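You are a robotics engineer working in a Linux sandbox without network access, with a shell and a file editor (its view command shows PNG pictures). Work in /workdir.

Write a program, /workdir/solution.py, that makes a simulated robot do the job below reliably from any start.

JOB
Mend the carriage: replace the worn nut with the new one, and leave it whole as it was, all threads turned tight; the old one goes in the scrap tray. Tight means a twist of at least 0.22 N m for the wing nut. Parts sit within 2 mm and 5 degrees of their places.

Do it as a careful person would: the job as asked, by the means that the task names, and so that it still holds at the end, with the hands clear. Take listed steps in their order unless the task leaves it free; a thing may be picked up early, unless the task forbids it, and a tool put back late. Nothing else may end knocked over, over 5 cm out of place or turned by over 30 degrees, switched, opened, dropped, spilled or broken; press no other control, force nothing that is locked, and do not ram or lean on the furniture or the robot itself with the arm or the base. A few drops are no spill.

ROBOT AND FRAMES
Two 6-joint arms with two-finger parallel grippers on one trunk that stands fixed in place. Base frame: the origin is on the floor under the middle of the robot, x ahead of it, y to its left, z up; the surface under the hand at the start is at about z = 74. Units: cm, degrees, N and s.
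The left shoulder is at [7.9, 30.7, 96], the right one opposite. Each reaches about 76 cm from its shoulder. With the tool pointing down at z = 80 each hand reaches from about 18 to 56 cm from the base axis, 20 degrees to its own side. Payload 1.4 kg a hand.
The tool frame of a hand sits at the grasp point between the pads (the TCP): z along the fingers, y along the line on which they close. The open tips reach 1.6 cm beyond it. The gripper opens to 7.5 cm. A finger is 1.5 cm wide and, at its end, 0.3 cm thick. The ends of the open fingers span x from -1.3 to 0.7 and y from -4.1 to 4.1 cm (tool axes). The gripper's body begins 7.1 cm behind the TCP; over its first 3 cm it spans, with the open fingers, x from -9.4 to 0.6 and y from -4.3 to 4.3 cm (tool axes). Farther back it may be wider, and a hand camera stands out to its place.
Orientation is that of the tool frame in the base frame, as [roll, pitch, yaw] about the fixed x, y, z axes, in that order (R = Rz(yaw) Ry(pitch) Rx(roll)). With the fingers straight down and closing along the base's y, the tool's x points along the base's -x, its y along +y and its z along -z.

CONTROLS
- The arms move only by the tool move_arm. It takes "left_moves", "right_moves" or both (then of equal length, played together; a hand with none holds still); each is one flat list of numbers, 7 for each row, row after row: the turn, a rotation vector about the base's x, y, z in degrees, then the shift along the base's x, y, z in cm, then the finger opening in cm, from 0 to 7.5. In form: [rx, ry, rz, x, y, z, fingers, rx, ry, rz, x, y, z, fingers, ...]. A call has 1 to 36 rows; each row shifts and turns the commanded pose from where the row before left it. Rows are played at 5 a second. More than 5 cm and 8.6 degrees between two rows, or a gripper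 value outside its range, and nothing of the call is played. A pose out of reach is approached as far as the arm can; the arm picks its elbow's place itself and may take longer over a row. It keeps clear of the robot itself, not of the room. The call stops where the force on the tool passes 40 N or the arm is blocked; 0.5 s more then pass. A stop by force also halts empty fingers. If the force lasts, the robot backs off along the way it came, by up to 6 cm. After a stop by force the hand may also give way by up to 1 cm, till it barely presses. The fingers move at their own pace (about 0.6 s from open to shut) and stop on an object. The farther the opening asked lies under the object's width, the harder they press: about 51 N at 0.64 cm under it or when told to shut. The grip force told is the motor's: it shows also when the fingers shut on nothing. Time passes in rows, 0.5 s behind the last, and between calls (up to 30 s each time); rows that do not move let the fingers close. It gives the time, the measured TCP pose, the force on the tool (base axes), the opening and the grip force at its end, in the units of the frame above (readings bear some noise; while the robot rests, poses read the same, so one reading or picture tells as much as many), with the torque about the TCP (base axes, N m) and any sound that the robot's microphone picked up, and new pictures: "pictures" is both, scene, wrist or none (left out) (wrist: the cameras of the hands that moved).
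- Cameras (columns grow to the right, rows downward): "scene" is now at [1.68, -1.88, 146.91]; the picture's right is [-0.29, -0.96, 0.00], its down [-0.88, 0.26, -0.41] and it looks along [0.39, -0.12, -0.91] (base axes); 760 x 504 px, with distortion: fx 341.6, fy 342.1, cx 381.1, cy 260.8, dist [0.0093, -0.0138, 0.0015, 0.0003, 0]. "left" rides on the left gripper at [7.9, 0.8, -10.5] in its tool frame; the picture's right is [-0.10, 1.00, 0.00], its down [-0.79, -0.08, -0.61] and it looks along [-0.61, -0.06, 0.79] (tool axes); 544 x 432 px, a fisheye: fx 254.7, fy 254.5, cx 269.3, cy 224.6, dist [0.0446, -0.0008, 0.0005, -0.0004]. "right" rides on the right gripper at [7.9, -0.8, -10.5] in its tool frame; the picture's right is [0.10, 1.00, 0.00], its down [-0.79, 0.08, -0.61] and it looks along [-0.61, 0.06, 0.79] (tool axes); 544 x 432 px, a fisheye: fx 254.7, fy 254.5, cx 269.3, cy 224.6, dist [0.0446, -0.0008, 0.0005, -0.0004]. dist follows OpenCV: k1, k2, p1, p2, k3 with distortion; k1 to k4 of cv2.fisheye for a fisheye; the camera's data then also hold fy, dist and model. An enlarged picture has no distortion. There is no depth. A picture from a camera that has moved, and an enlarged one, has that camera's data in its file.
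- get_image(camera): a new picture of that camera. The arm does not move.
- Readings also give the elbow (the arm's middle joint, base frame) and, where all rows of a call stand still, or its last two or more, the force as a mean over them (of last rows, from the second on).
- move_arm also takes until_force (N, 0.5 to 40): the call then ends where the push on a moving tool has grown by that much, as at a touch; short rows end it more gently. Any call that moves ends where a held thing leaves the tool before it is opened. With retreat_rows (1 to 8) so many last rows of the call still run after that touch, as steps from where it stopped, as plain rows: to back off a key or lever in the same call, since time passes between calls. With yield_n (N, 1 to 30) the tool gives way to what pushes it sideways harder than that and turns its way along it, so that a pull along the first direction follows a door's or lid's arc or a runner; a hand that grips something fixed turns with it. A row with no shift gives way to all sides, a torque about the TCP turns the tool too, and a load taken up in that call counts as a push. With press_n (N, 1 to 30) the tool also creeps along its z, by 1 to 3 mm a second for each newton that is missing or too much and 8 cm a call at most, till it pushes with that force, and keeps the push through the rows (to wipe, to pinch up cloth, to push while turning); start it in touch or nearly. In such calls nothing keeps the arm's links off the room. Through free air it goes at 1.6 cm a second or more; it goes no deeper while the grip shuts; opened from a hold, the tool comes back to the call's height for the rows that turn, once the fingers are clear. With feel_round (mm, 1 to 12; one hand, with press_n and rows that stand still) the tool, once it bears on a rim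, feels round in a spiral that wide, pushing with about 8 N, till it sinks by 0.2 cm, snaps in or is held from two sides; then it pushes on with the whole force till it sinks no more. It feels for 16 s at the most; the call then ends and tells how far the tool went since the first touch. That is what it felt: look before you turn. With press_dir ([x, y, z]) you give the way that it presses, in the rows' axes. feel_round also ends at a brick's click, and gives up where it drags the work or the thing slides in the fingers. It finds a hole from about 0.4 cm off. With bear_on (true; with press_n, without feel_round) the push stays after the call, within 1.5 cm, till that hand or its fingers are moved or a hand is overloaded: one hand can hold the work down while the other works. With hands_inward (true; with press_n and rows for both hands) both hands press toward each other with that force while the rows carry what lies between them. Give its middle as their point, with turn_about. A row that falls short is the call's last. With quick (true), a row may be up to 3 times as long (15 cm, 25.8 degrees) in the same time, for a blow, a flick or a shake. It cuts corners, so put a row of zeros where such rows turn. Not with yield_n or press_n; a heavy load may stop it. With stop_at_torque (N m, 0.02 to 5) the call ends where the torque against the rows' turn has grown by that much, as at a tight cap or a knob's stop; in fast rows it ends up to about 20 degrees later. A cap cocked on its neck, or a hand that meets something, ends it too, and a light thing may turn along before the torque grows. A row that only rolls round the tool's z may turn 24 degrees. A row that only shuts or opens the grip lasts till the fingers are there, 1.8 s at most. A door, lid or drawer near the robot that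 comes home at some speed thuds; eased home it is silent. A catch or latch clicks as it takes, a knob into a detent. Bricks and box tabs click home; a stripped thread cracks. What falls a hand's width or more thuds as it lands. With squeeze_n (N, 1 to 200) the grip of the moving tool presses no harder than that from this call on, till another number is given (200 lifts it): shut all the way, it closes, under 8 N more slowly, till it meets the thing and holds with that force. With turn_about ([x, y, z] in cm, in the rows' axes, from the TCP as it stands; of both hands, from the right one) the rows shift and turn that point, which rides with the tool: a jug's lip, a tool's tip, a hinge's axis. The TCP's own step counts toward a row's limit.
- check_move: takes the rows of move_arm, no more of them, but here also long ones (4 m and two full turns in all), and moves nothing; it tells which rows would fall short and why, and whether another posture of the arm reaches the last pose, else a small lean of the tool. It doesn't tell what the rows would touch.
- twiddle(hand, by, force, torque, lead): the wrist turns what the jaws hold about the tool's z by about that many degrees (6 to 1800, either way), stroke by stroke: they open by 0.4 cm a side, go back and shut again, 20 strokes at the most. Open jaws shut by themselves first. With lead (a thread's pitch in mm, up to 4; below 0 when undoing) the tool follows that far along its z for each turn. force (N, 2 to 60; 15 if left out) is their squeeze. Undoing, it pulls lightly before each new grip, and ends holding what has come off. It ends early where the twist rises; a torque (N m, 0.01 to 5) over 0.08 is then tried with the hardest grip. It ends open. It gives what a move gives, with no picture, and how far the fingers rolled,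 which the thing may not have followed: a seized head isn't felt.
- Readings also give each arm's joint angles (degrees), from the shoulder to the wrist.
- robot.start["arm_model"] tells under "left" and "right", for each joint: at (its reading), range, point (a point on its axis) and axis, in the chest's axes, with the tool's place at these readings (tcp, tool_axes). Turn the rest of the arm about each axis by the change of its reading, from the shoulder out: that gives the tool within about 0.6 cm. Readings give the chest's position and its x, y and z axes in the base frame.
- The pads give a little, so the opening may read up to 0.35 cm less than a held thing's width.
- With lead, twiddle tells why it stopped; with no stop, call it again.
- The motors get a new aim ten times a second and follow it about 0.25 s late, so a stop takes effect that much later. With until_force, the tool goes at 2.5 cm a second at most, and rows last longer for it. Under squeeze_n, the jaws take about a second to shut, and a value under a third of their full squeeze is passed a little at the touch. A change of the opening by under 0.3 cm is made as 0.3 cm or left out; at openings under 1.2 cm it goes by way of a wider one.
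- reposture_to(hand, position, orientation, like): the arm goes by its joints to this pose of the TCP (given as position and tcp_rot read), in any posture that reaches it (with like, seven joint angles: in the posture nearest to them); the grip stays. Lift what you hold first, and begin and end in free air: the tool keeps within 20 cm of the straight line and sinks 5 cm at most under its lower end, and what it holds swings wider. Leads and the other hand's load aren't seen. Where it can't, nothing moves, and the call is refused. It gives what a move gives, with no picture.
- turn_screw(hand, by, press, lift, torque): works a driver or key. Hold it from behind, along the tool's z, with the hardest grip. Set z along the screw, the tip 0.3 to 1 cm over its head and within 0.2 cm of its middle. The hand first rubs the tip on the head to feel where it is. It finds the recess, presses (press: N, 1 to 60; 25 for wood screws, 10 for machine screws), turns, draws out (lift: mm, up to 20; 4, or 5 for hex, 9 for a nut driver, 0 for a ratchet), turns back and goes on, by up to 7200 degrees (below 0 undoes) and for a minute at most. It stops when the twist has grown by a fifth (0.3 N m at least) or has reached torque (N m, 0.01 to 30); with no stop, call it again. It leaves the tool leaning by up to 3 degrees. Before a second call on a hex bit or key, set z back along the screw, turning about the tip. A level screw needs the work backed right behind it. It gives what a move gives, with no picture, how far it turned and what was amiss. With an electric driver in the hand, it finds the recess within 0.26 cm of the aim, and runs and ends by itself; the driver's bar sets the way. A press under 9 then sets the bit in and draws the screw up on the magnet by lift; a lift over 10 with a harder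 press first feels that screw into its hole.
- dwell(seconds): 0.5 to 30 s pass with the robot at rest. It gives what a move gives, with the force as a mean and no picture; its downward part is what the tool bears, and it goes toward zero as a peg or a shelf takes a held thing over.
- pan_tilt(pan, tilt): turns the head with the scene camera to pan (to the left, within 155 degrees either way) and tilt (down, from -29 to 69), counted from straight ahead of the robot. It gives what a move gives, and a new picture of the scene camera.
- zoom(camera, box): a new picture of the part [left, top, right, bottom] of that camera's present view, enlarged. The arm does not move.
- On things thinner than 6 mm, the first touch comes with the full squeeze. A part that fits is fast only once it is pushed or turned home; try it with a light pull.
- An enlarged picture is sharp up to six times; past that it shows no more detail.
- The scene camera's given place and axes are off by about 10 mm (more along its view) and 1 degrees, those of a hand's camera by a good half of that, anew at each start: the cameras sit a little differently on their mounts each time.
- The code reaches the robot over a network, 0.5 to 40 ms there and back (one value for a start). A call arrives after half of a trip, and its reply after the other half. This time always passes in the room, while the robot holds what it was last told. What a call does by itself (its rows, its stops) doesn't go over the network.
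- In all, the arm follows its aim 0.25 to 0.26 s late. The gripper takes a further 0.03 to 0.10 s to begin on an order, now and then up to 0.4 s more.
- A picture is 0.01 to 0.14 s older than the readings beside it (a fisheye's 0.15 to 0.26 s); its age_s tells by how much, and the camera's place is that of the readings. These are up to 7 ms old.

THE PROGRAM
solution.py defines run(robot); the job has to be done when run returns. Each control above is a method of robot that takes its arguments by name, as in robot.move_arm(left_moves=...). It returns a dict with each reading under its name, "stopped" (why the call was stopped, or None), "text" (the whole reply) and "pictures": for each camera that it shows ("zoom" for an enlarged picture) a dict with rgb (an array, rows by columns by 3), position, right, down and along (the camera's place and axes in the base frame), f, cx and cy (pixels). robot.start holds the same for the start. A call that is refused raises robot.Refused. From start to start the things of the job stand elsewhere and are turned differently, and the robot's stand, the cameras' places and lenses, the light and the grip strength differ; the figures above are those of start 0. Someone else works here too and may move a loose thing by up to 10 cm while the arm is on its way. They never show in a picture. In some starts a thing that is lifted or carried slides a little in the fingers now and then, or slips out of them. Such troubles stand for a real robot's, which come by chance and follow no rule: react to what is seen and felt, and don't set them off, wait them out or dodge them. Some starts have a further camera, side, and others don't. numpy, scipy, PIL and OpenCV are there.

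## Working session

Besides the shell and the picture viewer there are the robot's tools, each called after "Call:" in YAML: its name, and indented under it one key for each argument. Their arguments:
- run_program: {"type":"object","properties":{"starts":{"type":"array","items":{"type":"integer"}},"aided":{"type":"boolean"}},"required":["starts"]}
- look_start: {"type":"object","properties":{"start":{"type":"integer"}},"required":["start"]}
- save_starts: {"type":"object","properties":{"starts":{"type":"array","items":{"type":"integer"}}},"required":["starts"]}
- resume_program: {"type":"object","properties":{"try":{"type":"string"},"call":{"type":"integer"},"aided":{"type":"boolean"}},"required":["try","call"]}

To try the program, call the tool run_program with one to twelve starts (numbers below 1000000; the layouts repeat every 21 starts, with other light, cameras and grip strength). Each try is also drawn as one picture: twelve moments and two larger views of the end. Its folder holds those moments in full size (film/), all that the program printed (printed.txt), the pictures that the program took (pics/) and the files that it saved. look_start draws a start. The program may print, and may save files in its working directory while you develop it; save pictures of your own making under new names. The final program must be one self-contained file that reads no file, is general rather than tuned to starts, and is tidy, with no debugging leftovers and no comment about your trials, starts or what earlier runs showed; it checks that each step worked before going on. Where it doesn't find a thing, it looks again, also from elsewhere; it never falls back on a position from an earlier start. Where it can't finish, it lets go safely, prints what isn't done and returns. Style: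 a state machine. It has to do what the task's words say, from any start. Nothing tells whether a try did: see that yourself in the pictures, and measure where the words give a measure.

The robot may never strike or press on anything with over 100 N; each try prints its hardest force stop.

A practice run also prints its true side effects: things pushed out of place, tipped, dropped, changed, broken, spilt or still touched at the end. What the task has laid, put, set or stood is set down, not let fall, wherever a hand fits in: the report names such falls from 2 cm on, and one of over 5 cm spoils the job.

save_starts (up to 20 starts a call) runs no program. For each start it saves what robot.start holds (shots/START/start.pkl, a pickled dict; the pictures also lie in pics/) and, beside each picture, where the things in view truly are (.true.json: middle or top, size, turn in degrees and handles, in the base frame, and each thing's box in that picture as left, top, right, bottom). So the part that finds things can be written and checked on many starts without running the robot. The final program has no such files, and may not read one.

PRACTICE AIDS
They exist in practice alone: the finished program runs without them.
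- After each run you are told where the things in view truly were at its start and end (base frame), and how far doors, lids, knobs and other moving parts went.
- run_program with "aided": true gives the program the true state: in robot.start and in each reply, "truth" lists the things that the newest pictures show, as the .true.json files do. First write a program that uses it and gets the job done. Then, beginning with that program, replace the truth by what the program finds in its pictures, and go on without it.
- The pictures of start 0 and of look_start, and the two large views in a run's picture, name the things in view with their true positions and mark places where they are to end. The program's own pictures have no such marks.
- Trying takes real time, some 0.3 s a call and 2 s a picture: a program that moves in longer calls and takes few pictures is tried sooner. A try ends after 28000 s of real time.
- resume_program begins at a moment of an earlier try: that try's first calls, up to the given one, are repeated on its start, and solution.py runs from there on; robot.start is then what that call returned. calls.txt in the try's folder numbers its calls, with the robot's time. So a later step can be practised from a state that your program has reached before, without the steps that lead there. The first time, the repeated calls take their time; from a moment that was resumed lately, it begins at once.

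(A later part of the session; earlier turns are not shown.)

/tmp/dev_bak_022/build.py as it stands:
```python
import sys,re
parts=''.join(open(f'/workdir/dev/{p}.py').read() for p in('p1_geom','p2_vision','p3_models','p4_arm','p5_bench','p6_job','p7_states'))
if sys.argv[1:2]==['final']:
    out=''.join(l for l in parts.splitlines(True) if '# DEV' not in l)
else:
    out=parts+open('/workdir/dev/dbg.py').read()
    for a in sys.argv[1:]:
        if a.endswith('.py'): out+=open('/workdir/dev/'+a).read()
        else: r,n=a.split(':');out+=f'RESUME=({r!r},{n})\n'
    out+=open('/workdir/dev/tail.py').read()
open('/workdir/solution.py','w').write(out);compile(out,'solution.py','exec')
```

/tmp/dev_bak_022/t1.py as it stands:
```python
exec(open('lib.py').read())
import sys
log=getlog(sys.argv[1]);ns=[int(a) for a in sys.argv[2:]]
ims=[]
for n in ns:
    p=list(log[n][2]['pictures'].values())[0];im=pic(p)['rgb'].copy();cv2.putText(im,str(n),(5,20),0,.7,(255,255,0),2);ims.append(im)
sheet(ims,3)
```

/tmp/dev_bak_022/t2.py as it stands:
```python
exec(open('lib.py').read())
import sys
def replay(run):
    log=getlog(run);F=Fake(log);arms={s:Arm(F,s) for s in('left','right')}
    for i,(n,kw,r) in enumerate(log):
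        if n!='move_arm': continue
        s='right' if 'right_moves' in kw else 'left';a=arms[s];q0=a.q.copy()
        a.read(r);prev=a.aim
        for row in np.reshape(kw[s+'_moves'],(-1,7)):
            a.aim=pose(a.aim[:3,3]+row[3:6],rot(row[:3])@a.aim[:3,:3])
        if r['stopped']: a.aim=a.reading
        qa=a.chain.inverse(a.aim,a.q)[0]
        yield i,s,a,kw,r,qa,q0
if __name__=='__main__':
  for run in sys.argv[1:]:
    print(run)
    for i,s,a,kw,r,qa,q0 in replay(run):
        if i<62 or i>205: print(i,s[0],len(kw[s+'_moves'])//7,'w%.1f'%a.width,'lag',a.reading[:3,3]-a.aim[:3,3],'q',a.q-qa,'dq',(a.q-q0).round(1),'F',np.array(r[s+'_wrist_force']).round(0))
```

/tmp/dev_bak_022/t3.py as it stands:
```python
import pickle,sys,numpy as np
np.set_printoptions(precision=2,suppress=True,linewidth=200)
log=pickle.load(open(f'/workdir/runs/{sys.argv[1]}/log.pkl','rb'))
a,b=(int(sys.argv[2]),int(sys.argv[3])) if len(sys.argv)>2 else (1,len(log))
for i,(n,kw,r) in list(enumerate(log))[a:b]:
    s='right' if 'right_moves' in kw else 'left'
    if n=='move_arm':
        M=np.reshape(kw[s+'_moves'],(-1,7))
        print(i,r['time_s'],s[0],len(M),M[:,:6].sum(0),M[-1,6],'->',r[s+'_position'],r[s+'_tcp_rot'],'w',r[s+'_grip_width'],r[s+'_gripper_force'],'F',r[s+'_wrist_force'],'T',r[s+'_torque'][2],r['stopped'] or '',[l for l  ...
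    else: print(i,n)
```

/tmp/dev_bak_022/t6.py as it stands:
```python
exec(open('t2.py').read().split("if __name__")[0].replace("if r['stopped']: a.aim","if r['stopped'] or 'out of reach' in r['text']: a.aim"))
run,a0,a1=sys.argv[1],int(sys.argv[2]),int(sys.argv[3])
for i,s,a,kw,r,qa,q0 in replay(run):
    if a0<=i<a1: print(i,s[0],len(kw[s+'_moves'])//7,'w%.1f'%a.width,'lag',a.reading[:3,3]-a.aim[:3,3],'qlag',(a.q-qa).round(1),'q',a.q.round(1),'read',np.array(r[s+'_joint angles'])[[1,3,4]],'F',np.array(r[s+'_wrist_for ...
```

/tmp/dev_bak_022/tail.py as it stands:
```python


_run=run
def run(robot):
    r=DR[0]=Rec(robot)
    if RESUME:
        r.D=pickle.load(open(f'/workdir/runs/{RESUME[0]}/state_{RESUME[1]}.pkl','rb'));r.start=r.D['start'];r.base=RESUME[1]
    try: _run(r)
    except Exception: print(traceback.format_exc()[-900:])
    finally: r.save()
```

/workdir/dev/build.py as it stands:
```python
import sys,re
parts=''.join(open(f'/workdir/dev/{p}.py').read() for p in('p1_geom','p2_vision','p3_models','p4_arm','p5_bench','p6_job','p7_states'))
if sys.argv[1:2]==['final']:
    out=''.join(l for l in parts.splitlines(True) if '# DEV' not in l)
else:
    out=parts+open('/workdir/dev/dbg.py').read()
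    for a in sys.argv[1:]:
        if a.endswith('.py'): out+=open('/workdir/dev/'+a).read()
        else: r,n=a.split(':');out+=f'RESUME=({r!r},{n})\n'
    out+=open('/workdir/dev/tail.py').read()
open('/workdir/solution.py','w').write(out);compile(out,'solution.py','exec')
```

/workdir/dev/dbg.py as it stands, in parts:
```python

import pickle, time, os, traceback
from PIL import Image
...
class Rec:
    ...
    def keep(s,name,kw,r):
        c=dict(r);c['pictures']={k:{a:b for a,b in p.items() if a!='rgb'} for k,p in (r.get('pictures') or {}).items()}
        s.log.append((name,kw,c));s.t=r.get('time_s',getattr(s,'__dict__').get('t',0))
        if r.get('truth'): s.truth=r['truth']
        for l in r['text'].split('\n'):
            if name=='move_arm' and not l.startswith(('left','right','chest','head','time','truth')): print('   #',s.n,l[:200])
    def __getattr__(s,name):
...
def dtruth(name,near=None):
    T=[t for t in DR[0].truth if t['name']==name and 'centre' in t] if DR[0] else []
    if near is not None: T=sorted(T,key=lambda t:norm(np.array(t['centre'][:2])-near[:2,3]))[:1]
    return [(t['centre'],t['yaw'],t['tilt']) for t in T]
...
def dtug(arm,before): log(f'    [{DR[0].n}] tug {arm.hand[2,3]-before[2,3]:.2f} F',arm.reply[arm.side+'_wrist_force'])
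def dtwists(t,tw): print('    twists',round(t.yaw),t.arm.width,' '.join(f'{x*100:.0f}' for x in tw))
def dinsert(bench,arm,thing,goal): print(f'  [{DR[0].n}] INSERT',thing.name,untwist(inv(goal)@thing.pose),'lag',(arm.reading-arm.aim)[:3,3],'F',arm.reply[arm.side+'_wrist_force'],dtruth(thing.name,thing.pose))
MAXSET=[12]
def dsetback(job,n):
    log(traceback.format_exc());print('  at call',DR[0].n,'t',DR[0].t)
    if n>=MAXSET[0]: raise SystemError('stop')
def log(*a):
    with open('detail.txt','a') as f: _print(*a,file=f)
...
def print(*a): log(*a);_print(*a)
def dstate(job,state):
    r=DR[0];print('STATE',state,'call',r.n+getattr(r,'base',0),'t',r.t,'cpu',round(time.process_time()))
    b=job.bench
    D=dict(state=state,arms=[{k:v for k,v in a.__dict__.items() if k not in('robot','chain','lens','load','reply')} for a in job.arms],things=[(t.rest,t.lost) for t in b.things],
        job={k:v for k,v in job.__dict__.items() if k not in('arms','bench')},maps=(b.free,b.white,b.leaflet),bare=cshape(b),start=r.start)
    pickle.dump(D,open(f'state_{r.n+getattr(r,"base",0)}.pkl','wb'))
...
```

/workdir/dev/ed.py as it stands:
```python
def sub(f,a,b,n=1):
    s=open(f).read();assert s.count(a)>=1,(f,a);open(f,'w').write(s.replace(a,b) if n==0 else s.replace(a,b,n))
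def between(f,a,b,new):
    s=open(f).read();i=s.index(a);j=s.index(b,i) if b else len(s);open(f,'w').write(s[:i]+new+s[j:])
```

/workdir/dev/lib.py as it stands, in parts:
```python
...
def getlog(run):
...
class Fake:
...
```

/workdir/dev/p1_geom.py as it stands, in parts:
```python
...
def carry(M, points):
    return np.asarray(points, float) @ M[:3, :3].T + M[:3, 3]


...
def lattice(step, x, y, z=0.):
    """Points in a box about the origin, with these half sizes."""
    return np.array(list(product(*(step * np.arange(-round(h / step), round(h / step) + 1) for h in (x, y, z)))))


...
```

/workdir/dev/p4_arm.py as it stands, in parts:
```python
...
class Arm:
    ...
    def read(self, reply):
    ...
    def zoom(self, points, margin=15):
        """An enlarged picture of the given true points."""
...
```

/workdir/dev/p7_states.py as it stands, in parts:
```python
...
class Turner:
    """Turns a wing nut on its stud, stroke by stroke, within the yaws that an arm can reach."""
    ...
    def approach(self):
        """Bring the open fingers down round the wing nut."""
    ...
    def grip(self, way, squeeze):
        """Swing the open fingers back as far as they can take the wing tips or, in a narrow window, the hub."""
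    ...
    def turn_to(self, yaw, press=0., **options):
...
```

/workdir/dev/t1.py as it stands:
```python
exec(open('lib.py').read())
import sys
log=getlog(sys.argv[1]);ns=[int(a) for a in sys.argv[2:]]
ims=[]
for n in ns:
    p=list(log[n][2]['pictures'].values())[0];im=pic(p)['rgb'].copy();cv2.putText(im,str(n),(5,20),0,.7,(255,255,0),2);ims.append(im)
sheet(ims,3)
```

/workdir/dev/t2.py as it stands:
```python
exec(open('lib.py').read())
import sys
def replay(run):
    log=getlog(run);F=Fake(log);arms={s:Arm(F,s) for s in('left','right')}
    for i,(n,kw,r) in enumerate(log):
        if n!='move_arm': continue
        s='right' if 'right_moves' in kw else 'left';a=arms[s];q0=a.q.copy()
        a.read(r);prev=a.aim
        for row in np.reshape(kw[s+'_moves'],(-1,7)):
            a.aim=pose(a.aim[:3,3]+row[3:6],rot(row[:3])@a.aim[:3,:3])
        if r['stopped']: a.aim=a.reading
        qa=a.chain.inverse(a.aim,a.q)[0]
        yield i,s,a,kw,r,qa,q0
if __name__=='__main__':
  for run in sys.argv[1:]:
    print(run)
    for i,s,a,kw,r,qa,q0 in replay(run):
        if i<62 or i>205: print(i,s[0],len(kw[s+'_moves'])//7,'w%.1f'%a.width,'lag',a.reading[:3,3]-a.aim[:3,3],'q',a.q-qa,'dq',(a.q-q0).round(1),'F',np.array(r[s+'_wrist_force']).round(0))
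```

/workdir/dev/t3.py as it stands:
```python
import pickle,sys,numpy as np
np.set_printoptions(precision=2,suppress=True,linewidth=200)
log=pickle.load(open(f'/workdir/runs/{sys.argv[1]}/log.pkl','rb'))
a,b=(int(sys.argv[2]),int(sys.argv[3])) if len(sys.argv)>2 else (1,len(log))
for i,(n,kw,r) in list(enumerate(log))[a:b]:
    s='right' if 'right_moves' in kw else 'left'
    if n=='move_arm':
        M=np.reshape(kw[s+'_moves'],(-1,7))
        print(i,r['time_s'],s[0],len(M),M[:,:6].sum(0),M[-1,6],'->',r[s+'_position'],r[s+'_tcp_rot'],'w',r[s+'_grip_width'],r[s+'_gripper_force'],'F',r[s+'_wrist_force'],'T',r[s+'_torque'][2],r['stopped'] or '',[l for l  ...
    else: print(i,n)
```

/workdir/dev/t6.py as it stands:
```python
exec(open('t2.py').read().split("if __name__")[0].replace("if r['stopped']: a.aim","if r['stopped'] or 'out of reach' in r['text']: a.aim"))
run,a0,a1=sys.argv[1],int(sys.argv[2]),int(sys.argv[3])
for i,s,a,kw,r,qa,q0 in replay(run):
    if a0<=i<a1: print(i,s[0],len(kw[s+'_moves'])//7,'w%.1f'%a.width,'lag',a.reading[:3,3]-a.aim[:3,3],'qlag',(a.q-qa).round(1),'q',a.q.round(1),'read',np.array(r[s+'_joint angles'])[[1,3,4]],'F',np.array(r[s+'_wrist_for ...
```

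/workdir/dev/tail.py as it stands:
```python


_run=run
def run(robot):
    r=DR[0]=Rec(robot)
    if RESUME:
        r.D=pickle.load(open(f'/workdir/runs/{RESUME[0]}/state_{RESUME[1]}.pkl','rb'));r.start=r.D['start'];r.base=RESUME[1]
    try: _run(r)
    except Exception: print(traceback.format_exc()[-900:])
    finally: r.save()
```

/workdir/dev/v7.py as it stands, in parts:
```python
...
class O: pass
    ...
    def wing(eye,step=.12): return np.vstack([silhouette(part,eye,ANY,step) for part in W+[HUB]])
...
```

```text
truly, at the start (base frame, cm): new nut middle [61.3, 17.4, 76.0], turned 74.0 degrees; keeper plate middle [48.5, -3.0, 78.4], turned -90.0 degrees; wing nut middle [48.5, 3.4, 79.9], turned -90.0 degrees; wing nut middle [48.5, -9.4, 79.9], turned -90.0 degrees; worn nut middle [48.5, -3.0, 79.2], turned -90.0 degrees; scrap tray top [51.0, -39.0, 74.4], turned -93.0 degrees; scrap tray middle [51.0, -39.0, 75.4], turned -93.0 degrees
truly, at the end (base frame, cm): new nut middle [48.5, -3.0, 79.2], turned 90.0 degrees; keeper plate middle [48.6, -3.0, 78.4], turned -90.0 degrees; wing nut middle [48.5, 3.4, 79.9], turned -133.0 degrees; wing nut middle [48.5, -9.4, 79.9], turned -111.0 degrees; worn nut middle [51.4, -39.3, 76.4], turned -131.0 degrees; scrap tray top [51.0, -39.0, 74.4], turned -93.0 degrees; scrap tray middle [51.0, -39.0, 75.4], turned -93.0 degrees
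STATE put_on_wing_nuts call 426 t 595.3 cpu 23
  [444] INSERT wing nut [-0.7   1.14  0.87 -0.22  0.33  3.06] lag [ 0.23 -0.1   0.03] F [-5.9, -3.4, -0.5] [([48.8, -9.7, 83.0], -75.0, 1)]
  [447] INSERT wing nut [ 0.32 -0.27 -0.34 -0.13 -0.    1.95] lag [ 0.32 -0.09  0.17] F [-0.2, -0.8, -0.1] [([48.6, -9.4, 81.9], -76.0, 1)]
  [451] INSERT wing nut [ 0.14 -0.42 -0.38  0.11 -0.01  1.2 ] lag [ 0.27 -0.15 -0.39] F [6.3, 3.6, -1.6] [([48.3, -9.3, 81.2], -76.0, 1)]
  [457] INSERT wing nut [-0.16  0.33  0.1  -0.04 -0.03  0.69] lag [ 0.25 -0.15  0.04] F [-2.4, -0.7, 0.8] [([48.5, -9.4, 80.6], -75.0, 0)]
STATE put_on_wing_nuts call 460 t 627.2 cpu 24
    twists -68 3.73 3
    twists -68 3.71 8
    twists -68 3.71 9
    twists -68 3.73 7
    twists -68 3.73 5
    twists -68 3.71 8
    twists -68 3.73 5
    twists -68 3.73 7
    twists -68 3.73 3
    twists -68 3.71 0
    twists -68 3.71 10
    twists -68 3.71 7 6 8 6 7 4 7 11 3 5 8 11 4
    twists -19 3.71 -3 6 8 8 7 6 8 6 10 6 5 9 4 11 12 11 17 21 29 28 36 58
put_on_wing_nuts: the right arm was stopped: out of reach
  at call 590 t 829.8
STATE put_on_wing_nuts call 593 t 832.6 cpu 28
STATE put_on_wing_nuts call 593 t 832.6 cpu 28
    twists -23 3.69 -1 60
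put_on_wing_nuts: the right arm was stopped: out of reach
  at call 607 t 847.3
STATE put_on_wing_nuts call 610 t 850.1 cpu 29
STATE put_on_wing_nuts call 610 t 850.1 cpu 29
    twists -27 3.71 11 59
  [647] INSERT wing nut [ 0.57  1.05 -1.22 -0.35 -0.11  3.11] lag [-0.    0.42  0.26] F [-5.0, 3.2, 0.0] [([48.8, 3.4, 83.0], -105.0, 1)]
  [650] INSERT wing nut [-0.17  0.25  0.5  -0.11 -0.08  1.78] lag [0.09 0.48 0.26] F [0.3, 0.4, 0.1] [([48.5, 3.4, 81.7], -104.0, 0)]
  [653] INSERT wing nut [-0.21  0.17  0.52 -0.01  0.01  1.58] lag [0.06 0.48 0.21] F [-0.6, 0.1, -0.6] [([48.4, 3.4, 81.5], -104.0, 0)]
  [664] INSERT wing nut [ 0.26  0.3   0.25 -0.09 -0.01  0.68] lag [0.26 0.4  1.22] F [1.6, -0.8, 4.5] [([48.5, 3.4, 80.6], -105.0, 0)]
STATE put_on_wing_nuts call 667 t 907.6 cpu 31
    twists -120 3.73 7
    twists -120 3.71 4
    twists -120 3.71 6
    twists -120 3.71 5
    twists -120 3.73 4
    twists -120 3.71 9
    twists -120 3.71 -1
    twists -120 3.73 7
    twists -120 3.73 8
    twists -120 3.69 8
    twists -120 3.71 9 2 4
    twists -120 3.69 2 2 -3 7 8 -1 12 4 2 7 8 11 7 5 8 9 14 2 6 7 9 6 8 2 7 3 6 1
    twists -44 3.69 -2 3 -1 5 8 4 10 9 4 3 7 9 22 12 30 21 39
STATE check_scrap_tray call 811 t 1119.2 cpu 36
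STATE clear_hands call 817 t 1126.6 cpu 37

start 12: the program ran to its end; ended at 1054 s after 730 calls; force stops 0; side effects: none; picture: runs/025_start12/film.png
truly, at the start (base frame, cm): new nut middle [28.2, 19.8, 76.0], turned 6.0 degrees; keeper plate middle [48.5, 12.0, 78.4], turned -90.0 degrees; wing nut middle [48.5, 18.4, 79.9], turned -90.0 degrees; wing nut middle [48.5, 5.6, 79.9], turned -90.0 degrees; worn nut middle [48.5, 12.0, 79.2], turned -90.0 degrees; scrap tray top [51.0, -24.0, 74.4], turned -93.0 degrees; scrap tray middle [51.0, -24.0, 75.4], turned -93.0 degrees; leaflet middle [71.7, 18.2, 87.3], turned -97.0 degrees
truly, at the end (base frame, cm): new nut middle [48.5, 12.0, 79.2], turned 88.0 degrees; keeper plate middle [48.4, 12.0, 78.4], turned -90.0 degrees; wing nut middle [48.5, 18.4, 79.9], turned -128.0 degrees; wing nut middle [48.5, 5.6, 79.9], turned -145.0 degrees; worn nut middle [52.0, -24.2, 76.4], turned -126.0 degrees; scrap tray top [51.0, -24.0, 74.4], turned -93.0 degrees; scrap tray middle [51.0, -24.0, 75.4], turned -93.0 degrees

  [366] INSERT keeper plate [-0.3  -0.33  0.15  0.08 -0.06  4.07] lag [-0.33 -0.16 -0.16] F [-0.5, 0.6, -0.5] [([48.5, 11.9, 82.4], -90.0, 1)]
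  [370] INSERT keeper plate [ 0.2   0.36 -0.12 -0.02 -0.02  3.65] lag [-0.4  -0.11 -0.44] F [-0.6, 1.1, -2.0] [([48.5, 12.0, 82.0], -90.0, 0)]
  [389] INSERT keeper plate [-0.17 -0.28 -0.08  0.02 -0.09  0.03] lag [-0.17 -0.22  0.7 ] F [0.6, -0.3, 2.9] [([48.5, 11.9, 78.4], -90.0, 1)]
STATE put_on_wing_nuts call 393 t 578.3 cpu 22
  [410] INSERT wing nut [-0.17  0.43 -0.27 -0.15  0.35  3.08] lag [-0.09 -0.29  0.04] F [-4.0, 2.7, -0.7] [([48.5, 5.2, 83.0], -119.0, 0)]
  [413] INSERT wing nut [-0.15  0.1   0.15 -0.05 -0.07  1.97] lag [-0.19 -0.22  0.05] F [-5.3, 3.3, -0.8] [([48.4, 5.7, 81.8], -119.0, 1)]
  [417] INSERT wing nut [-0.04 -0.44 -0.2   0.17 -0.06  1.24] lag [-0.15 -0.28  0.  ] F [1.0, -1.0, 0.3] [([48.4, 5.8, 81.2], -119.0, 1)]
  [426] INSERT wing nut [-0.05  0.42  0.05 -0.07  0.01  0.67] lag [ 0.01 -0.52  0.76] F [-0.1, -0.3, 2.9] [([48.5, 5.6, 80.6], -119.0, 0)]
STATE put_on_wing_nuts call 429 t 609.9 cpu 24
    twists -120 3.74 4
    twists -120 3.74 5
    twists -120 3.74 2
    twists -120 3.74 5
    twists -120 3.74 1
    twists -120 3.74 4
    twists -120 3.74 8
    twists -120 3.74 7
    twists -120 3.74 5
    twists -120 3.71 7
    twists -120 3.71 5
    twists -120 3.71 5 13 5 7 8 8 9 7 6 5 9 8 2 3 6
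    twists -60 3.71 2 3 9 6 5 8 9 6 0 9 -2 6 9 7 6 11 21 27 41
  [582] INSERT wing nut [-0.38  1.42 -0.33 -0.18 -0.38  3.06] lag [-0.3  -0.42 -0.  ] F [-1.2, 0.4, 1.0] [([48.7, 18.7, 83.0], -103.0, 1)]
  [585] INSERT wing nut [-0.22 -0.    0.33 -0.06 -0.05  1.81] lag [-0.23 -0.35 -0.01] F [-0.9, 0.6, 0.2] [([48.5, 18.4, 81.7], -104.0, 1)]
  [587] INSERT wing nut [-0.22 -0.34  0.21 -0.03 -0.05  1.84] lag [-0.23 -0.35 -0.01] F [-0.9, 0.6, 0.2] [([48.5, 18.4, 81.7], -104.0, 1)]
  [596] INSERT wing nut [-0.1   0.15  0.38 -0.06  0.01  0.74] lag [ 0.08 -0.47  0.53] F [0.6, 0.0, 2.6] [([48.5, 18.4, 80.6], -104.0, 0)]
STATE put_on_wing_nuts call 599 t 847.3 cpu 29
    twists -105 3.74 5
    twists -105 3.74 4
    twists -105 3.74 12
    twists -105 3.74 7
    twists -105 3.71 3
    twists -105 3.74 3
    twists -105 3.74 6
    twists -105 3.74 6
    twists -105 3.74 8
    twists -105 3.71 3
    twists -105 3.71 7
    twists -105 3.71 7 9 4 6 11 4 12 6
    twists -42 3.71 -2 9 1 -1 4 9 7 6 7 9 7 6 7 8 13 13 30 19 24 40
STATE check_scrap_tray call 723 t 1044.2 cpu 33
STATE clear_hands call 729 t 1051.0 cpu 34
```

```bash
cd /workdir/dev
python3 - <<'E'
exec(open('ed.py').read())
sub('dbg.py',"def dtwists(t,tw): print(","def dtwists(t,tw): log(")
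sub('dbg.py',"def dinsert(bench,arm,thing,goal): print(","def dinsert(bench,arm,thing,goal): log(")
sub('dbg.py',"r=DR[0];print('STATE'","r=DR[0];log('STATE'")
sub('dbg.py',"print('   #',s.n,l[:200])","log('   #',s.n,l[:200])")
sub('dbg.py',"log(traceback.format_exc());print('  at call',DR[0].n,'t',DR[0].t)","log('  TB',' < '.join(f.name for f in traceback.extract_tb(sys.exc_info()[2])[::-1]));print('  at call',DR[0].n)")
sub('dbg.py',"import pickle, time, os, traceback","import pickle, time, os, traceback, sys")
sub('tail.py',"    except Exception: print(traceback.format_exc()[-900:])","    except SystemError: print('STOPPED')\n    except Exception: print(traceback.format_exc()[-900:])")
E
grep -v "^ *File\|^    [a-z~^]\|Traceback\|^ *\^\|^$" ../runs/025_start17/detail.txt | sed -n '/\[18[0-9]\]/,$p' | cut -c1-150 | head -50; grep "grip yaw" ../runs/025_start17/detail.txt | tail -12;  python3 t3.py 025_start17 196 220 | cut -c1-200
```

```text
  [183] l wing nut 101 0.94 [-0.01 -6.38  5.46] h102.7 t0.5  [([53.5, 5.6, 80.5], 13.0, 0)]
    [188] tug 0.11 F [-6.0, 4.5, -7.8]
  [192] l wing nut 83 0.83 [-0.02 -6.38  5.48] h13.7 t1.1  [([53.5, 5.6, 80.6], 104.0, 0)]
  [199] l wing nut 101 0.94 [-0.02 -6.39  5.51] h103.0 t0.6  [([53.5, 5.6, 80.6], -167.0, 0)]
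   # 203 stopped in row 6 (left hand): the held thing left the tool; the commanded pose is now the measured one
take_off_wing_nuts: the left arm was stopped: stopped in row 6 (left hand): the held thing left the tool; the commanded pose is now the measured one
                                       ~~~~~~~~~~~~~~^^
<run_path>.Setback: the left arm was stopped: stopped in row 6 (left hand): the held thing left the tool; the commanded pose is now the measured one
  at call 203 t 298.9
  [206] l carriage 104 0.99 off [-0.16 -0.3   0.01  0.02 -0.31 -0.01]
  [207] l wing nut 90 0.88 [ 0.03 -6.36  5.52] h-160.0 t0.2  [([53.5, 5.6, 80.6], -70.0, 0)]
STATE take_off_wing_nuts call 207 t 302.6 cpu 18
WINDOW left 18 -82.5 22.5
  [209] l carriage 93 0.83 off [ 0.59  0.19 -0.48  0.13  0.03  0.06]
  [211] l keeper plate 107 0.99 [-0.04  0.09  4.01] h0.0 t0.6  [([53.5, 12.0, 78.4], -90.0, 0)]
  [212] l carriage 96 0.99 off [ 0.78  0.79  0.81 -0.13  0.1   0.19]
  [212] l wing nut 87 0.94 [ 0.01 -6.36  5.5 ] h20.1 t0.5  [([53.5, 5.6, 80.6], -70.0, 0)]
  [215] l wing nut 91 0.91 [-0.02 -6.4   5.54] h20.4 t1.1  [([53.5, 5.6, 80.6], -70.0, 0)]
   # 218 stopped in row 12 (left hand): the held thing left the tool; the commanded pose is now the measured one
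take_off_wing_nuts: the left arm was stopped: stopped in row 12 (left hand): the held thing left the tool; the commanded pose is now the measured one
<run_path>.Setback: the left arm was stopped: stopped in row 12 (left hand): the held thing left the tool; the commanded pose is now the measured one
  at call 218 t 317.7
  [221] l carriage 169 0.94 off [-0.08 -0.51 -0.06  0.17 -0.23  0.05]
STATE take_off_wing_nuts call 221 t 320.7 cpu 19
WINDOW left 18 -82.5 22.5
  [227] l keeper plate 106 0.99 [-0.02  0.09  4.05] h-0.2 t0.7  [([53.5, 12.0, 78.4], -90.0, 0)]
  [228] l wing nut 83 0.88 [ 0.02 -6.36  5.52] h14.6 t0.8  [([53.5, 5.6, 80.6], -75.0, 0)]
  [231] l wing nut 86 0.86 [-0.02 -6.39  5.55] h15.2 t1.1  [([53.5, 5.6, 80.6], -75.0, 0)]
   # 234 stopped in row 13 (left hand): the held thing left the tool; the commanded pose is now the measured one
take_off_wing_nuts: the left arm was stopped: stopped in row 13 (left hand): the held thing left the tool; the commanded pose is now the measured one
<run_path>.Setback: the left arm was stopped: stopped in row 13 (left hand): the held thing left the tool; the commanded pose is now the measured one
  at call 234 t 339.0
STATE take_off_wing_nuts call 237 t 342.1 cpu 20
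WINDOW left 18 -82.5 22.5
  [243] l keeper plate 105 1.00 [-0.01  0.07  4.03] h-0.2 t0.6  [([53.5, 12.0, 78.4], -90.0, 0)]
  [244] l wing nut 87 0.94 [ 0.01 -6.37  5.53] h21.3 t0.5  [([53.5, 5.6, 80.6], -68.0, 0)]
  [247] l wing nut 86 0.86 [-0.01 -6.38  5.54] h21.7 t0.4  [([53.5, 5.6, 80.6], -68.0, 0)]
   # 250 stopped in row 12 (left hand): the held thing left the tool; the commanded pose is now the measured one
take_off_wing_nuts: the left arm was stopped: stopped in row 12 (left hand): the held thing left the tool; the commanded pose is now the measured one
<run_path>.Setback: the left arm was stopped: stopped in row 12 (left hand): the held thing left the tool; the commanded pose is now the measured one
  at call 250 t 359.9
<run_path>.Setback: the left arm was stopped: stopped in row 12 (left hand): the held thing left the tool; the commanded pose is now the measured one
During handling of the above exception, another exception occurred:
         ~~~~^^^
SystemError: stop
    grip yaw -77 tips w 3.75 h 0.450 sag -0.76 t 198.8
    grip yaw -76 hub w 1.58 h 0.497 sag -0.89 t 207.6
    grip yaw -77 tips w 3.72 h 0.509 sag -0.77 t 217.5
    grip yaw -75 hub w 1.61 h 0.556 sag -1.18 t 231.9
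    grip yaw -76 tips w 3.72 h 0.585 sag -0.69 t 244.6
    grip yaw -75 hub w 1.58 h 0.620 sag -1.41 t 258.1
    grip yaw -76 tips w 3.72 h 0.662 sag -0.86 t 268.7
    grip yaw -75 hub w 1.61 h 0.681 sag -1.54 t 284.2
    grip yaw -76 tips w 3.75 h 0.712 sag -1.44 t 293.6
    grip yaw -68 hub w 1.61 h 0.739 sag -0.01 t 313.5
    grip yaw -73 hub w 1.61 h 0.748 sag -0.25 t 334.7
    grip yaw -67 hub w 1.58 h 0.744 sag -0.08 t 355.8
196 287.1 l 12 [ 1.3   1.48 89.98 -0.25 -0.68 -0.27] 0.0 -> [53.11, 5.47, 80.96] [-177.9, 17.3, -164.4] w 1.61 31.0 F [-3.2, 3.6, -0.1] T -0.07  []
197 288.5 l 1 [0. 0. 0. 0. 0. 0.] 5.4 -> [53.14, 5.46, 80.99] [-177.8, 17.3, -164.4] w 5.39 0.0 F [0.3, 0.3, -0.1] T 0.01  []
198 290.6 l 8 [ -1.03  -2.02 -89.96   0.18   0.57   0.81] 5.4 -> [53.15, 6.08, 81.79] [-178.8, 19.4, 105.8] w 5.39 0.0 F [-2.5, 0.7, -0.1] T 0.0  []
199 zoom
200 292.1 l 4 [-0.16  0.12 -0.41  0.19  0.03  0.11] 5.4 -> [53.39, 6.13, 81.98] [-178.6, 19.4, 105.4] w 5.39 0.0 F [-2.5, 0.4, 0.4] T 0.02  []
201 293.6 l 1 [0. 0. 0. 0. 0. 0.] 0.0 -> [53.41, 6.14, 82.03] [-178.6, 19.5, 105.4] w 3.75 31.2 F [7.9, -3.8, 2.4] T -0.04  []
202 296.6 l 12 [ 1.09  1.95 90.42 -0.37 -0.6  -0.42] 0.0 -> [53.2, 5.47, 81.91] [-177.7, 17.6, -164.4] w 3.72 31.2 F [-4.8, 2.5, 1.0] T -0.02  []
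203 298.9 l 6 [-0.   -0.   -0.   -0.04  0.02  2.3 ] 0.0 -> [53.14, 5.6, 83.73] [-178.5, 17.2, -164.1] w 1.64 0.0 F [-8.1, 4.1, -0.1] T 0.0 stopped in row 6 (left hand): the held thing left the tool; t
204 300.4 l 1 [0. 0. 0. 0. 0. 0.] 3.24 -> [53.15, 5.65, 83.77] [-178.5, 17.2, -164.1] w 3.19 0.0 F [-1.2, 0.5, -0.1] T -0.02  []
205 302.6 l 8 [-0.   -0.   -0.   -0.08  0.04  3.5 ] 3.24 -> [53.0, 5.56, 87.3] [-178.3, 17.3, -164.1] w 3.19 0.0 F [-5.7, 3.3, -1.2] T -0.04  []
206 zoom
207 zoom
208 305.4 l 9 [ -0.77  -1.5  -45.23   0.03   0.07  -0.83] 5.4 -> [52.89, 5.65, 86.1] [-178.0, 18.2, 150.9] w 5.39 0.0 F [0.8, 0.2, -0.2] T 0.01  []
209 zoom
210 zoom
211 zoom
212 zoom
213 308.1 l 9 [ 0.04 -0.27 -0.16  0.4   0.11 -4.21] 5.4 -> [53.46, 5.7, 82.4] [-178.2, 19.2, 150.5] w 5.39 0.1 F [0.2, 0.0, 0.4] T 0.02  []
214 309.4 l 4 [ -0.02  -0.65 -38.31  -0.07   0.2   -0.75] 5.4 -> [53.31, 5.9, 81.53] [-178.5, 19.6, 112.1] w 5.39 0.1 F [-5.0, 1.9, 0.4] T -0.02  []
215 zoom
216 311.0 l 4 [ 0.11  0.23  0.3  -0.    0.13 -0.02] 5.4 -> [53.3, 6.03, 81.43] [-178.3, 19.2, 112.3] w 5.39 0.2 F [-8.8, 2.4, -0.6] T 0.04  []
217 313.5 l 1 [0. 0. 0. 0. 0. 0.] 0.0 -> [53.26, 5.98, 81.29] [-178.6, 19.0, 112.3] w 1.61 30.3 F [-6.1, 2.4, 1.6] T 0.01  []
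218 317.7 l 12 [ 1.24  2.56 90.85 -0.23 -0.7  -0.26] 0.0 -> [54.9, 5.83, 81.87] [-177.2, 20.6, -155.2] w 0.0 39.8 F [0.1, 0.0, -0.4] T 0.02 stopped in row 12 (left hand): the held thing left the tool;
219 318.6 l 1 [0. 0. 0. 0. 0. 0.] 1.6 -> [54.61, 5.85, 81.72] [-177.5, 20.0, -155.5] w 1.61 0.1 F [-0.5, 0.9, -0.5] T 0.01  []
```

```bash
cd /workdir/dev; python3 t6.py 025_start17 178 236 | cut -c1-185
```

```text
178 l 4 w5.4 lag [-0.01 -0.12  1.41] qlag [ 0.2 -1.1 -1.   1.7  0.3  0. ] q [ 25.3  64.   43.3  60.4  74.3 -47.6] read [64.  43.2 60.5] F [ 2. -1.  1.]  
179 l 1 w1.6 lag [-0.09 -0.06  1.34] qlag [ 0.1 -0.9 -1.3  2.1 -0.   0. ] q [ 25.2  64.3  42.9  60.9  74.  -47.7] read [64.3 43.  60.8] F [ 7. -4.  2.]  
180 l 12 w1.6 lag [-0.01 -0.11  1.79] qlag [ 0.  -1.2 -1.7  2.5 -0.3 -0.4] q [ 27.7  61.9  47.8  56.  100.5  41.6] read [61.9 47.9 55.9] F [ 5. -2.  3.]  
181 l 1 w5.4 lag [-0.   -0.03  1.77] qlag [-0.1 -1.2 -1.7  2.6 -0.4 -0.5] q [ 27.6  61.9  47.8  56.  100.4  41.5] read [61.9 47.9 55.9] F [ 1.  0. -1.]  
182 l 8 w5.4 lag [-0.09 -0.07  1.18] qlag [ 0.2 -0.9 -1.   1.7  0.4  0.1] q [ 25.5  63.5  44.1  60.2  74.9 -47.3] read [63.4 44.4 60. ] F [-2. -0. -0.]  
184 l 4 w5.4 lag [-0.14 -0.02  0.86] qlag [ 0.2 -0.8 -0.5  1.3  0.4 -0.1] q [ 25.3  64.   43.5  60.8  74.2 -48.4] read [64.  43.5 60.8] F [ 3. -2.  1.]  
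185 l 4 w5.4 lag [-0.23 -0.06  0.86] qlag [ 0.3 -0.9 -0.2  1.2  0.4  0. ] q [ 25.3  63.9  43.   61.4  74.2 -48.4] read [63.9 43.  61.4] F [-1.  0.  0.]  
186 l 1 w3.7 lag [-0.13 -0.06  1.35] qlag [ 0.2 -0.8 -1.6  2.3  0.2  0.1] q [ 25.2  64.1  41.6  62.6  74.  -48.3] read [64.  41.7 62.4] F [ 6. -4.  2.]  
187 l 12 w3.7 lag [-0.02 -0.18  1.66] qlag [ 0.2 -1.2 -1.3  2.1 -0.1 -0.1] q [ 27.7  61.4  47.   57.2 100.5  41.7] read [61.3 47.  57.2] F [ 3. -1.  2.]  
188 l 6 w3.7 lag [-0.03 -0.13 -0.53] qlag [ 0.1  0.2  0.7 -1.  -0.1  0.1] q [ 27.6  61.8  45.7  58.5 100.5  42. ] read [61.8 45.8 58.4] F [-6.  4. -8.]  
189 l 5 w3.7 lag [-0.06 -0.14  1.63] qlag [ 0.2 -1.3 -1.2  2.1  0.   0.2] q [ 27.7  61.3  47.1  57.2 100.6  42.1] read [61.3 47.1 57.2] F [-7.  3. -0.]  
190 l 1 w5.4 lag [ 0.01 -0.07  1.7 ] qlag [ 0.  -1.3 -1.3  2.1 -0.1  0. ] q [ 27.6  61.3  47.   57.2 100.5  41.9] read [61.3 47.1 57.2] F [-2.  0. -1.]  
191 l 8 w5.4 lag [-0.11 -0.06  1.33] qlag [ 0.3 -1.3 -0.6  1.5  0.5  0.3] q [ 25.5  63.1  44.   60.6  74.8 -47.4] read [63.1 44.1 60.6] F [-0.  0.  1.]  
193 l 4 w5.4 lag [-0.05 -0.13  1.61] qlag [ 0.4 -1.4 -0.9  1.7  0.7  0.3] q [ 25.5  63.7  43.5  60.5  74.7 -47.5] read [63.7 43.5 60.4] F [ 0. -1.  0.]  
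194 l 4 w5.4 lag [-0.12 -0.12  1.54] qlag [ 0.4 -1.5 -0.6  1.7  0.7  0.2] q [ 25.4  63.9  43.9  60.2  74.6 -47.4] read [63.8 44.1 60. ] F [ 1. -1.  1.]  
195 l 1 w1.6 lag [-0.17 -0.18  1.15] qlag [ 0.4 -1.  -0.7  1.6  0.3 -0.1] q [ 25.3  64.4  43.8  60.1  74.2 -47.7] read [64.4 44.  59.9] F [ 8. -4.  0.]  
196 l 12 w1.6 lag [-0.09 -0.08  1.34] qlag [-0.  -1.2 -0.7  1.7 -0.6 -0.3] q [ 27.6  62.   48.8  55.  100.2  41.6] read [61.9 48.9 54.9] F [-3.  4. -0.]  
197 l 1 w5.4 lag [-0.06 -0.09  1.37] qlag [-0.1 -1.2 -0.8  1.6 -0.7 -0.4] q [ 27.5  62.   48.7  55.  100.1  41.5] read [61.9 48.9 54.8] F [ 0.  0. -0.]  
198 l 8 w5.4 lag [-0.22 -0.04  1.35] qlag [ 0.2 -1.5 -0.2  1.5  0.3  0.2] q [ 25.5  62.9  45.1  59.9  74.7 -47.2] read [63.  45.  59.9] F [-2.  1. -0.]  
200 l 4 w5.4 lag [-0.17 -0.02  1.44] qlag [ 0.2 -1.1 -1.1  2.2  0.4  0.1] q [ 25.3  64.1  42.3  61.7  74.5 -47.9] read [64.  42.5 61.6] F [-2.  0.  0.]  
201 l 1 w3.8 lag [-0.15 -0.01  1.49] qlag [ 0.2 -1.2 -1.1  2.2  0.3  0.1] q [ 25.3  64.   42.3  61.7  74.4 -47.9] read [64.1 42.2 61.8] F [ 8. -4.  2.]  
202 l 12 w3.7 lag [ 0.01 -0.08  1.79] qlag [-0.1 -1.5 -1.1  2.  -0.5 -0.5] q [ 27.5  61.3  47.9  56.2 100.2  41.5] read [61.3 47.9 56.1] F [-5.  2.  1.]  
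203 l 6 w1.6 lag [0. 0. 0.] qlag [0. 0. 0. 0. 0. 0.] q [ 27.5  61.9  42.5  61.8 100.6  41.9] read [61.9 42.7 61.8] F [-8.  4. -0.] stopped in row 6 (le 
204 l 1 w3.2 lag [0.01 0.05 0.04] qlag [-0.1 -0.1  0.   0.  -0.  -0.1] q [ 27.5  61.9  42.6  61.9 100.6  41.9] read [61.9 42.6 61.9] F [-1.  0. -0.]  
205 l 8 w3.2 lag [-0.06 -0.08  0.07] qlag [ 0.1 -0.6  1.  -0.6 -0.1  0. ] q [ 27.6  62.   34.2  69.9 100.6  42. ] read [62.1 34.  70. ] F [-6.  3. -1.]  
208 l 9 w5.4 lag [-0.2  -0.06 -0.29] qlag [0.2 0.2 0.2 0.  0.3 0.2] q [26.8 57.7 45.5 58.6 87.3 -2.2] read [57.7 45.6 58.5] F [ 1.  0. -0.]  
213 l 9 w5.4 lag [-0.03 -0.12  0.21] qlag [ 0.2 -0.4  0.4 -0.3  0.2  0. ] q [26.5 58.8 52.  50.1 87.2 -2.9] read [58.8 52.1 50. ] F [0. 0. 0.]  
214 l 4 w5.4 lag [-0.11 -0.12  0.09] qlag [ 0.1 -0.4  0.6 -0.3 -0.2  0.1] q [ 25.6  62.6  46.3  57.3  75.8 -40.8] read [62.6 46.4 57.2] F [-5.  2.  0.]  
216 l 4 w5.4 lag [-0.12 -0.12  0.01] qlag [ 0.1 -0.1  0.1  0.  -0.1 -0.1] q [ 25.5  63.1  45.6  58.   76.  -40.8] read [63.1 45.6 58. ] F [-9.  2. -1.]  
217 l 1 w1.6 lag [-0.16 -0.17 -0.13] qlag [ 0.3 -0.2  0.7 -0.5  0.3  0.1] q [ 25.7  63.   46.1  57.5  76.4 -40.6] read [62.9 46.3 57.4] F [-6.  2.  2.]  
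218 l 12 w0.0 lag [0. 0. 0.] qlag [0. 0. 0. 0. 0. 0.] q [ 27.2  63.9  43.2  57.6 104.3  49.6] read [63.9 43.4 57.5] F [ 0.  0. -0.] stopped in row 12 (l 
219 l 1 w1.6 lag [-0.29  0.02 -0.15] qlag [ 0.  -0.1  0.4  0.2 -0.3 -0.1] q [ 27.2  63.9  43.6  57.9 104.   49.5] read [63.8 43.8 57.7] F [-0.  1. -0.]  
220 l 8 w1.6 lag [-0.36  0.02 -0.18] qlag [ 0.1 -0.5  1.4 -0.3 -0.3 -0.2] q [ 27.3  63.2  37.   65.1 103.9  49.4] read [63.2 36.9 65.2] F [-2.  1. -2.]  
222 l 5 w1.6 lag [-0.27 -0.12  0.09] qlag [ 0.2 -0.3  0.3  0.3 -0.3 -0. ] q [ 27.4  64.   31.9  69.1 104.   49.5] read [64.  32.1 69. ] F [-7.  5. -1.]  
223 l 10 w5.4 lag [-0.34 -0.12 -0.02] qlag [ 0.4  0.4 -0.7  1.2  0.4  0.1] q [26.9 58.4 43.5 60.4 87.5 -2.4] read [58.4 43.6 60.3] F [-3.  1. -0.]  
224 l 5 w5.4 lag [-0.46 -0.16 -0.15] qlag [0.6 0.1 0.1 0.7 0.6 0.1] q [26.6 57.9 47.2 56.7 87.2 -2.6] read [57.9 47.2 56.6] F [ 0. -1.  0.]  
229 l 8 w5.4 lag [-0.37 -0.24  0.3 ] qlag [ 0.5  0.1 -1.1  1.6  0.3 -0.1] q [26.5 59.5 50.8 51.3 87.1 -2.7] read [59.5 50.8 51.3] F [-2. -0.  0.]  
230 l 5 w5.4 lag [-0.37 -0.21  0.17] qlag [ 0.7 -1.   1.4 -0.5  1.   0.5] q [ 26.   63.1  45.4  59.3  75.8 -45.9] read [63.1 45.3 59.3] F [-2.  1.  0.]  
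232 l 4 w5.4 lag [-0.36 -0.22  0.25] qlag [ 0.7 -0.9  1.1 -0.1  1.   0.1] q [ 25.5  63.7  43.8  60.3  75.2 -46.3] read [63.7 43.8 60.2] F [-3.  1.  0.]  
233 l 1 w1.6 lag [-0.4  -0.1  -0.12] qlag [ 0.5  0.   0.1  0.6  0.8 -0.1] q [ 25.4  64.6  42.8  61.   75.  -46.5] read [64.6 42.9 60.9] F [-4.  1. -0.]  
234 l 13 w0.0 lag [0. 0. 0.] qlag [0. 0. 0. 0. 0. 0.] q [ 27.   64.   43.1  57.6 104.   49.3] read [64.  43.2 57.6] F [-0.  0. -1.] stopped in row 13 (l 
235 l 1 w1.6 lag [-0.2   0.06  0.13] qlag [ 0.   0.1 -0.6  1.1 -0.   0.2] q [ 27.1  64.2  42.5  58.7 104.   49.5] read [64.2 42.4 58.8] F [-2.  2. -0.]  
```

```bash
cd /workdir/dev; cat > q1.py <<'E'
exec(open('lib.py').read())
log=getlog('025_start17');F=Fake(log);a=Arm(F,'left');print(a.chain.low,a.chain.high)
for n in (202,218,234):
    print(np.reshape(log[n][1]['left_moves'],(-1,7))[-4:],{k:v for k,v in log[n][1].items() if 'moves' not in k})
print(log[218][2]['text'][:600])
E
python3 q1.py; python3 t1.py 025_start17 199 215 231 247
```

```text
[-148.    -88.     27.78  -88.      2.   -118.  ] [173. 118. 175.  88. 178. 118.]
[[ 0.08  0.18  7.57 -0.01 -0.05 -0.    0.  ]
 [ 0.07  0.18  7.57 -0.   -0.05 -0.    0.  ]
 [ 0.07  0.18  7.58  0.   -0.05 -0.    0.  ]
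 [ 0.07  0.18  7.59  0.01 -0.05 -0.    0.  ]] {'pictures': 'none'}
[[ 0.12  0.21  7.59  0.   -0.06 -0.    0.  ]
 [ 0.12  0.21  7.6   0.01 -0.05 -0.    0.  ]
 [ 0.12  0.21  7.61  0.01 -0.05 -0.    0.  ]
 [ 0.12  0.21  7.62  0.02 -0.04 -0.    0.  ]] {'pictures': 'none'}
[[ 0.09  0.19  7.41  0.01 -0.06 -0.    0.  ]
 [ 0.09  0.19  7.41  0.01 -0.05 -0.    0.  ]
 [ 0.09  0.2   7.42  0.02 -0.05 -0.    0.  ]
 [ 0.1   0.2   7.43  0.02 -0.04 -0.    0.  ]] {'pictures': 'none'}
time_s: 317.7
left_position: [54.9, 5.83, 81.87]
left_tcp_rot: [-177.2, 20.6, -155.2]
left_wrist_force: [0.1, 0.0, -0.4]
left_torque: [0.04, -0.01, 0.02]
left_grip_width: 0.0
left_gripper_force: 39.8
left_joint angles: [27.2, 63.9, 0.0, 43.4, 57.5, 104.3, 49.5]
left_elbow: [28.88, 18.2, 107.61]
right_position: [29.64, -38.95, 95.77]
right_tcp_rot: [179.1, 0.3, 178.3]
right_wrist_force: [-0.6, 0.1, 0.1]
right_torque: [0.02, 0.0, -0.03]
right_grip_width: 6.48
right_gripper_force: 0.0
right_joint angles: [-18.5, 5.1, 0.0, 104.3, 70.5, 89.0, -16.9]
right_elbow: [10.11, -31.41, 122.3]
left joints a
```

View /workdir/pics/m.png

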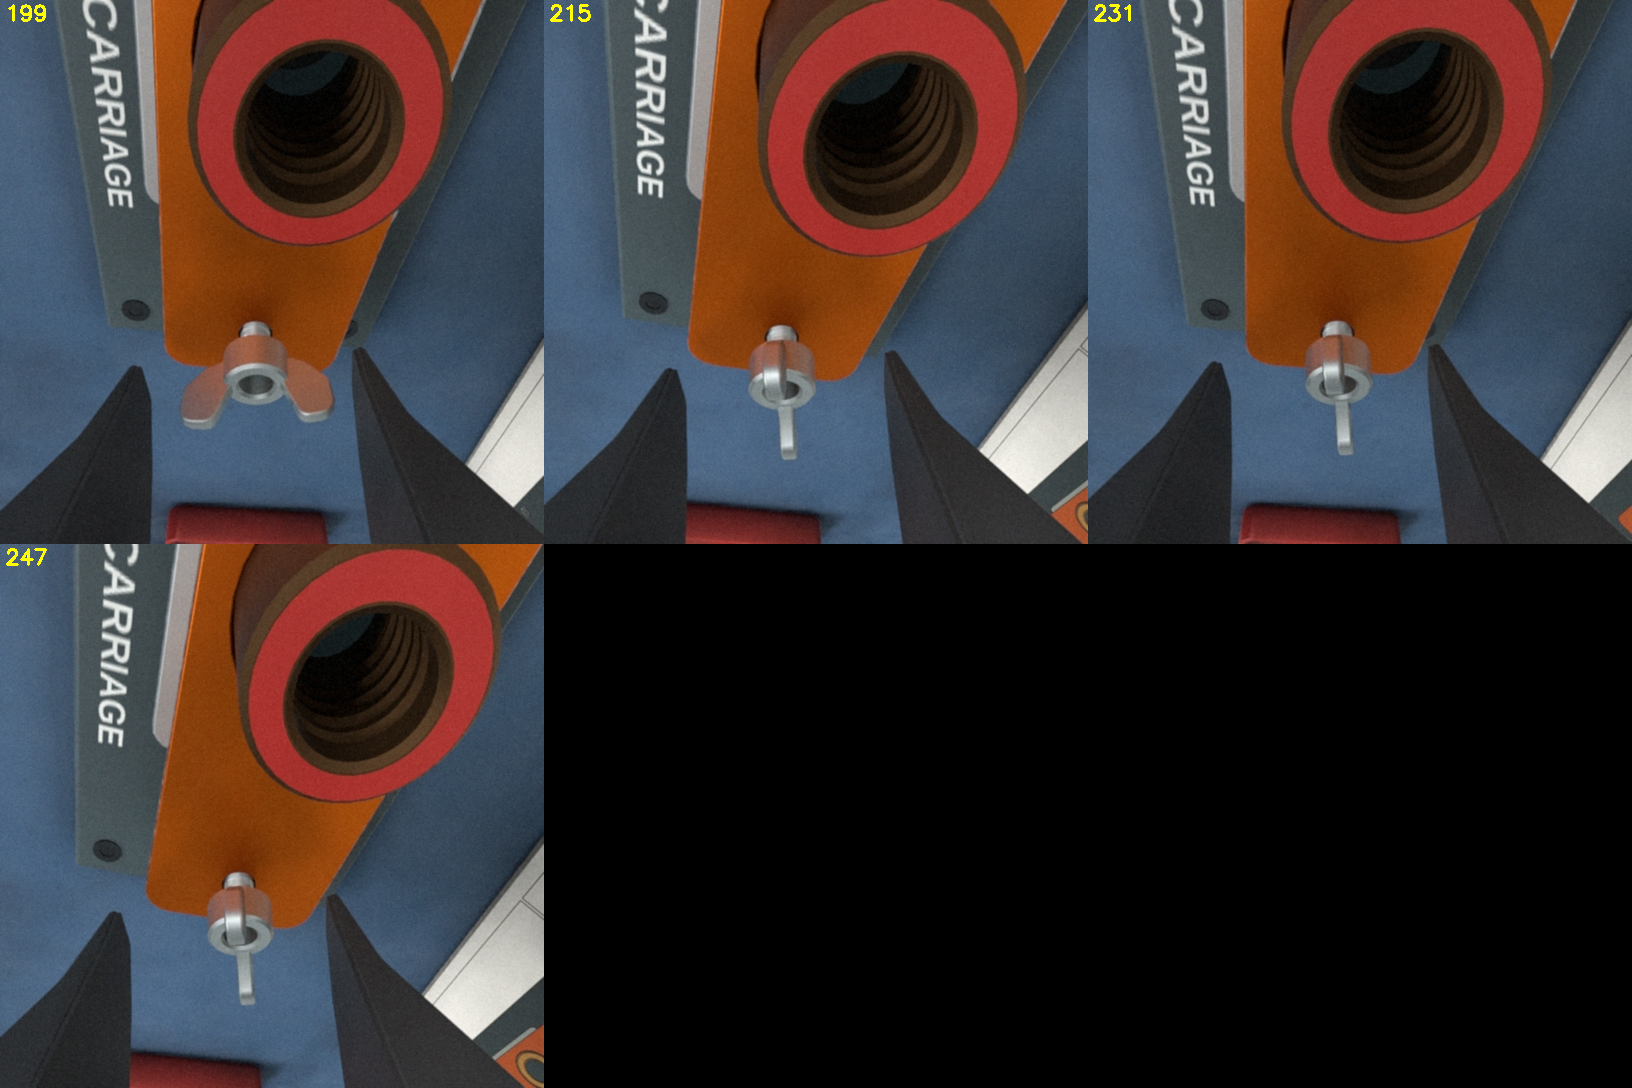

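```bash
cd /workdir/dev; cat > x3.py <<'E'
MAXSET[0]=1
def _exp(self):
    bench=self.bench;wing=bench.wings[0]
    t=Turner(self,wing);arm=t.arm
    t.approach();t.grip(1,30)
    for k in range(12):
        t.turn_to(t.yaw+7.5,.3)
        if k%3==0: arm.zoom(carry(wing.pose,lattice(3,3,3)))
        print(DR[0].n,round(t.yaw),arm.width,arm.torque,arm.reply['left_wrist_force'],arm.hand[:3,3],dtruth('wing nut',wing.pose))
    return 'done'
Job.take_off_wing_nuts=_exp
E
python3 build.py x3.py 025_start17:207
```

```text
(no output)
```

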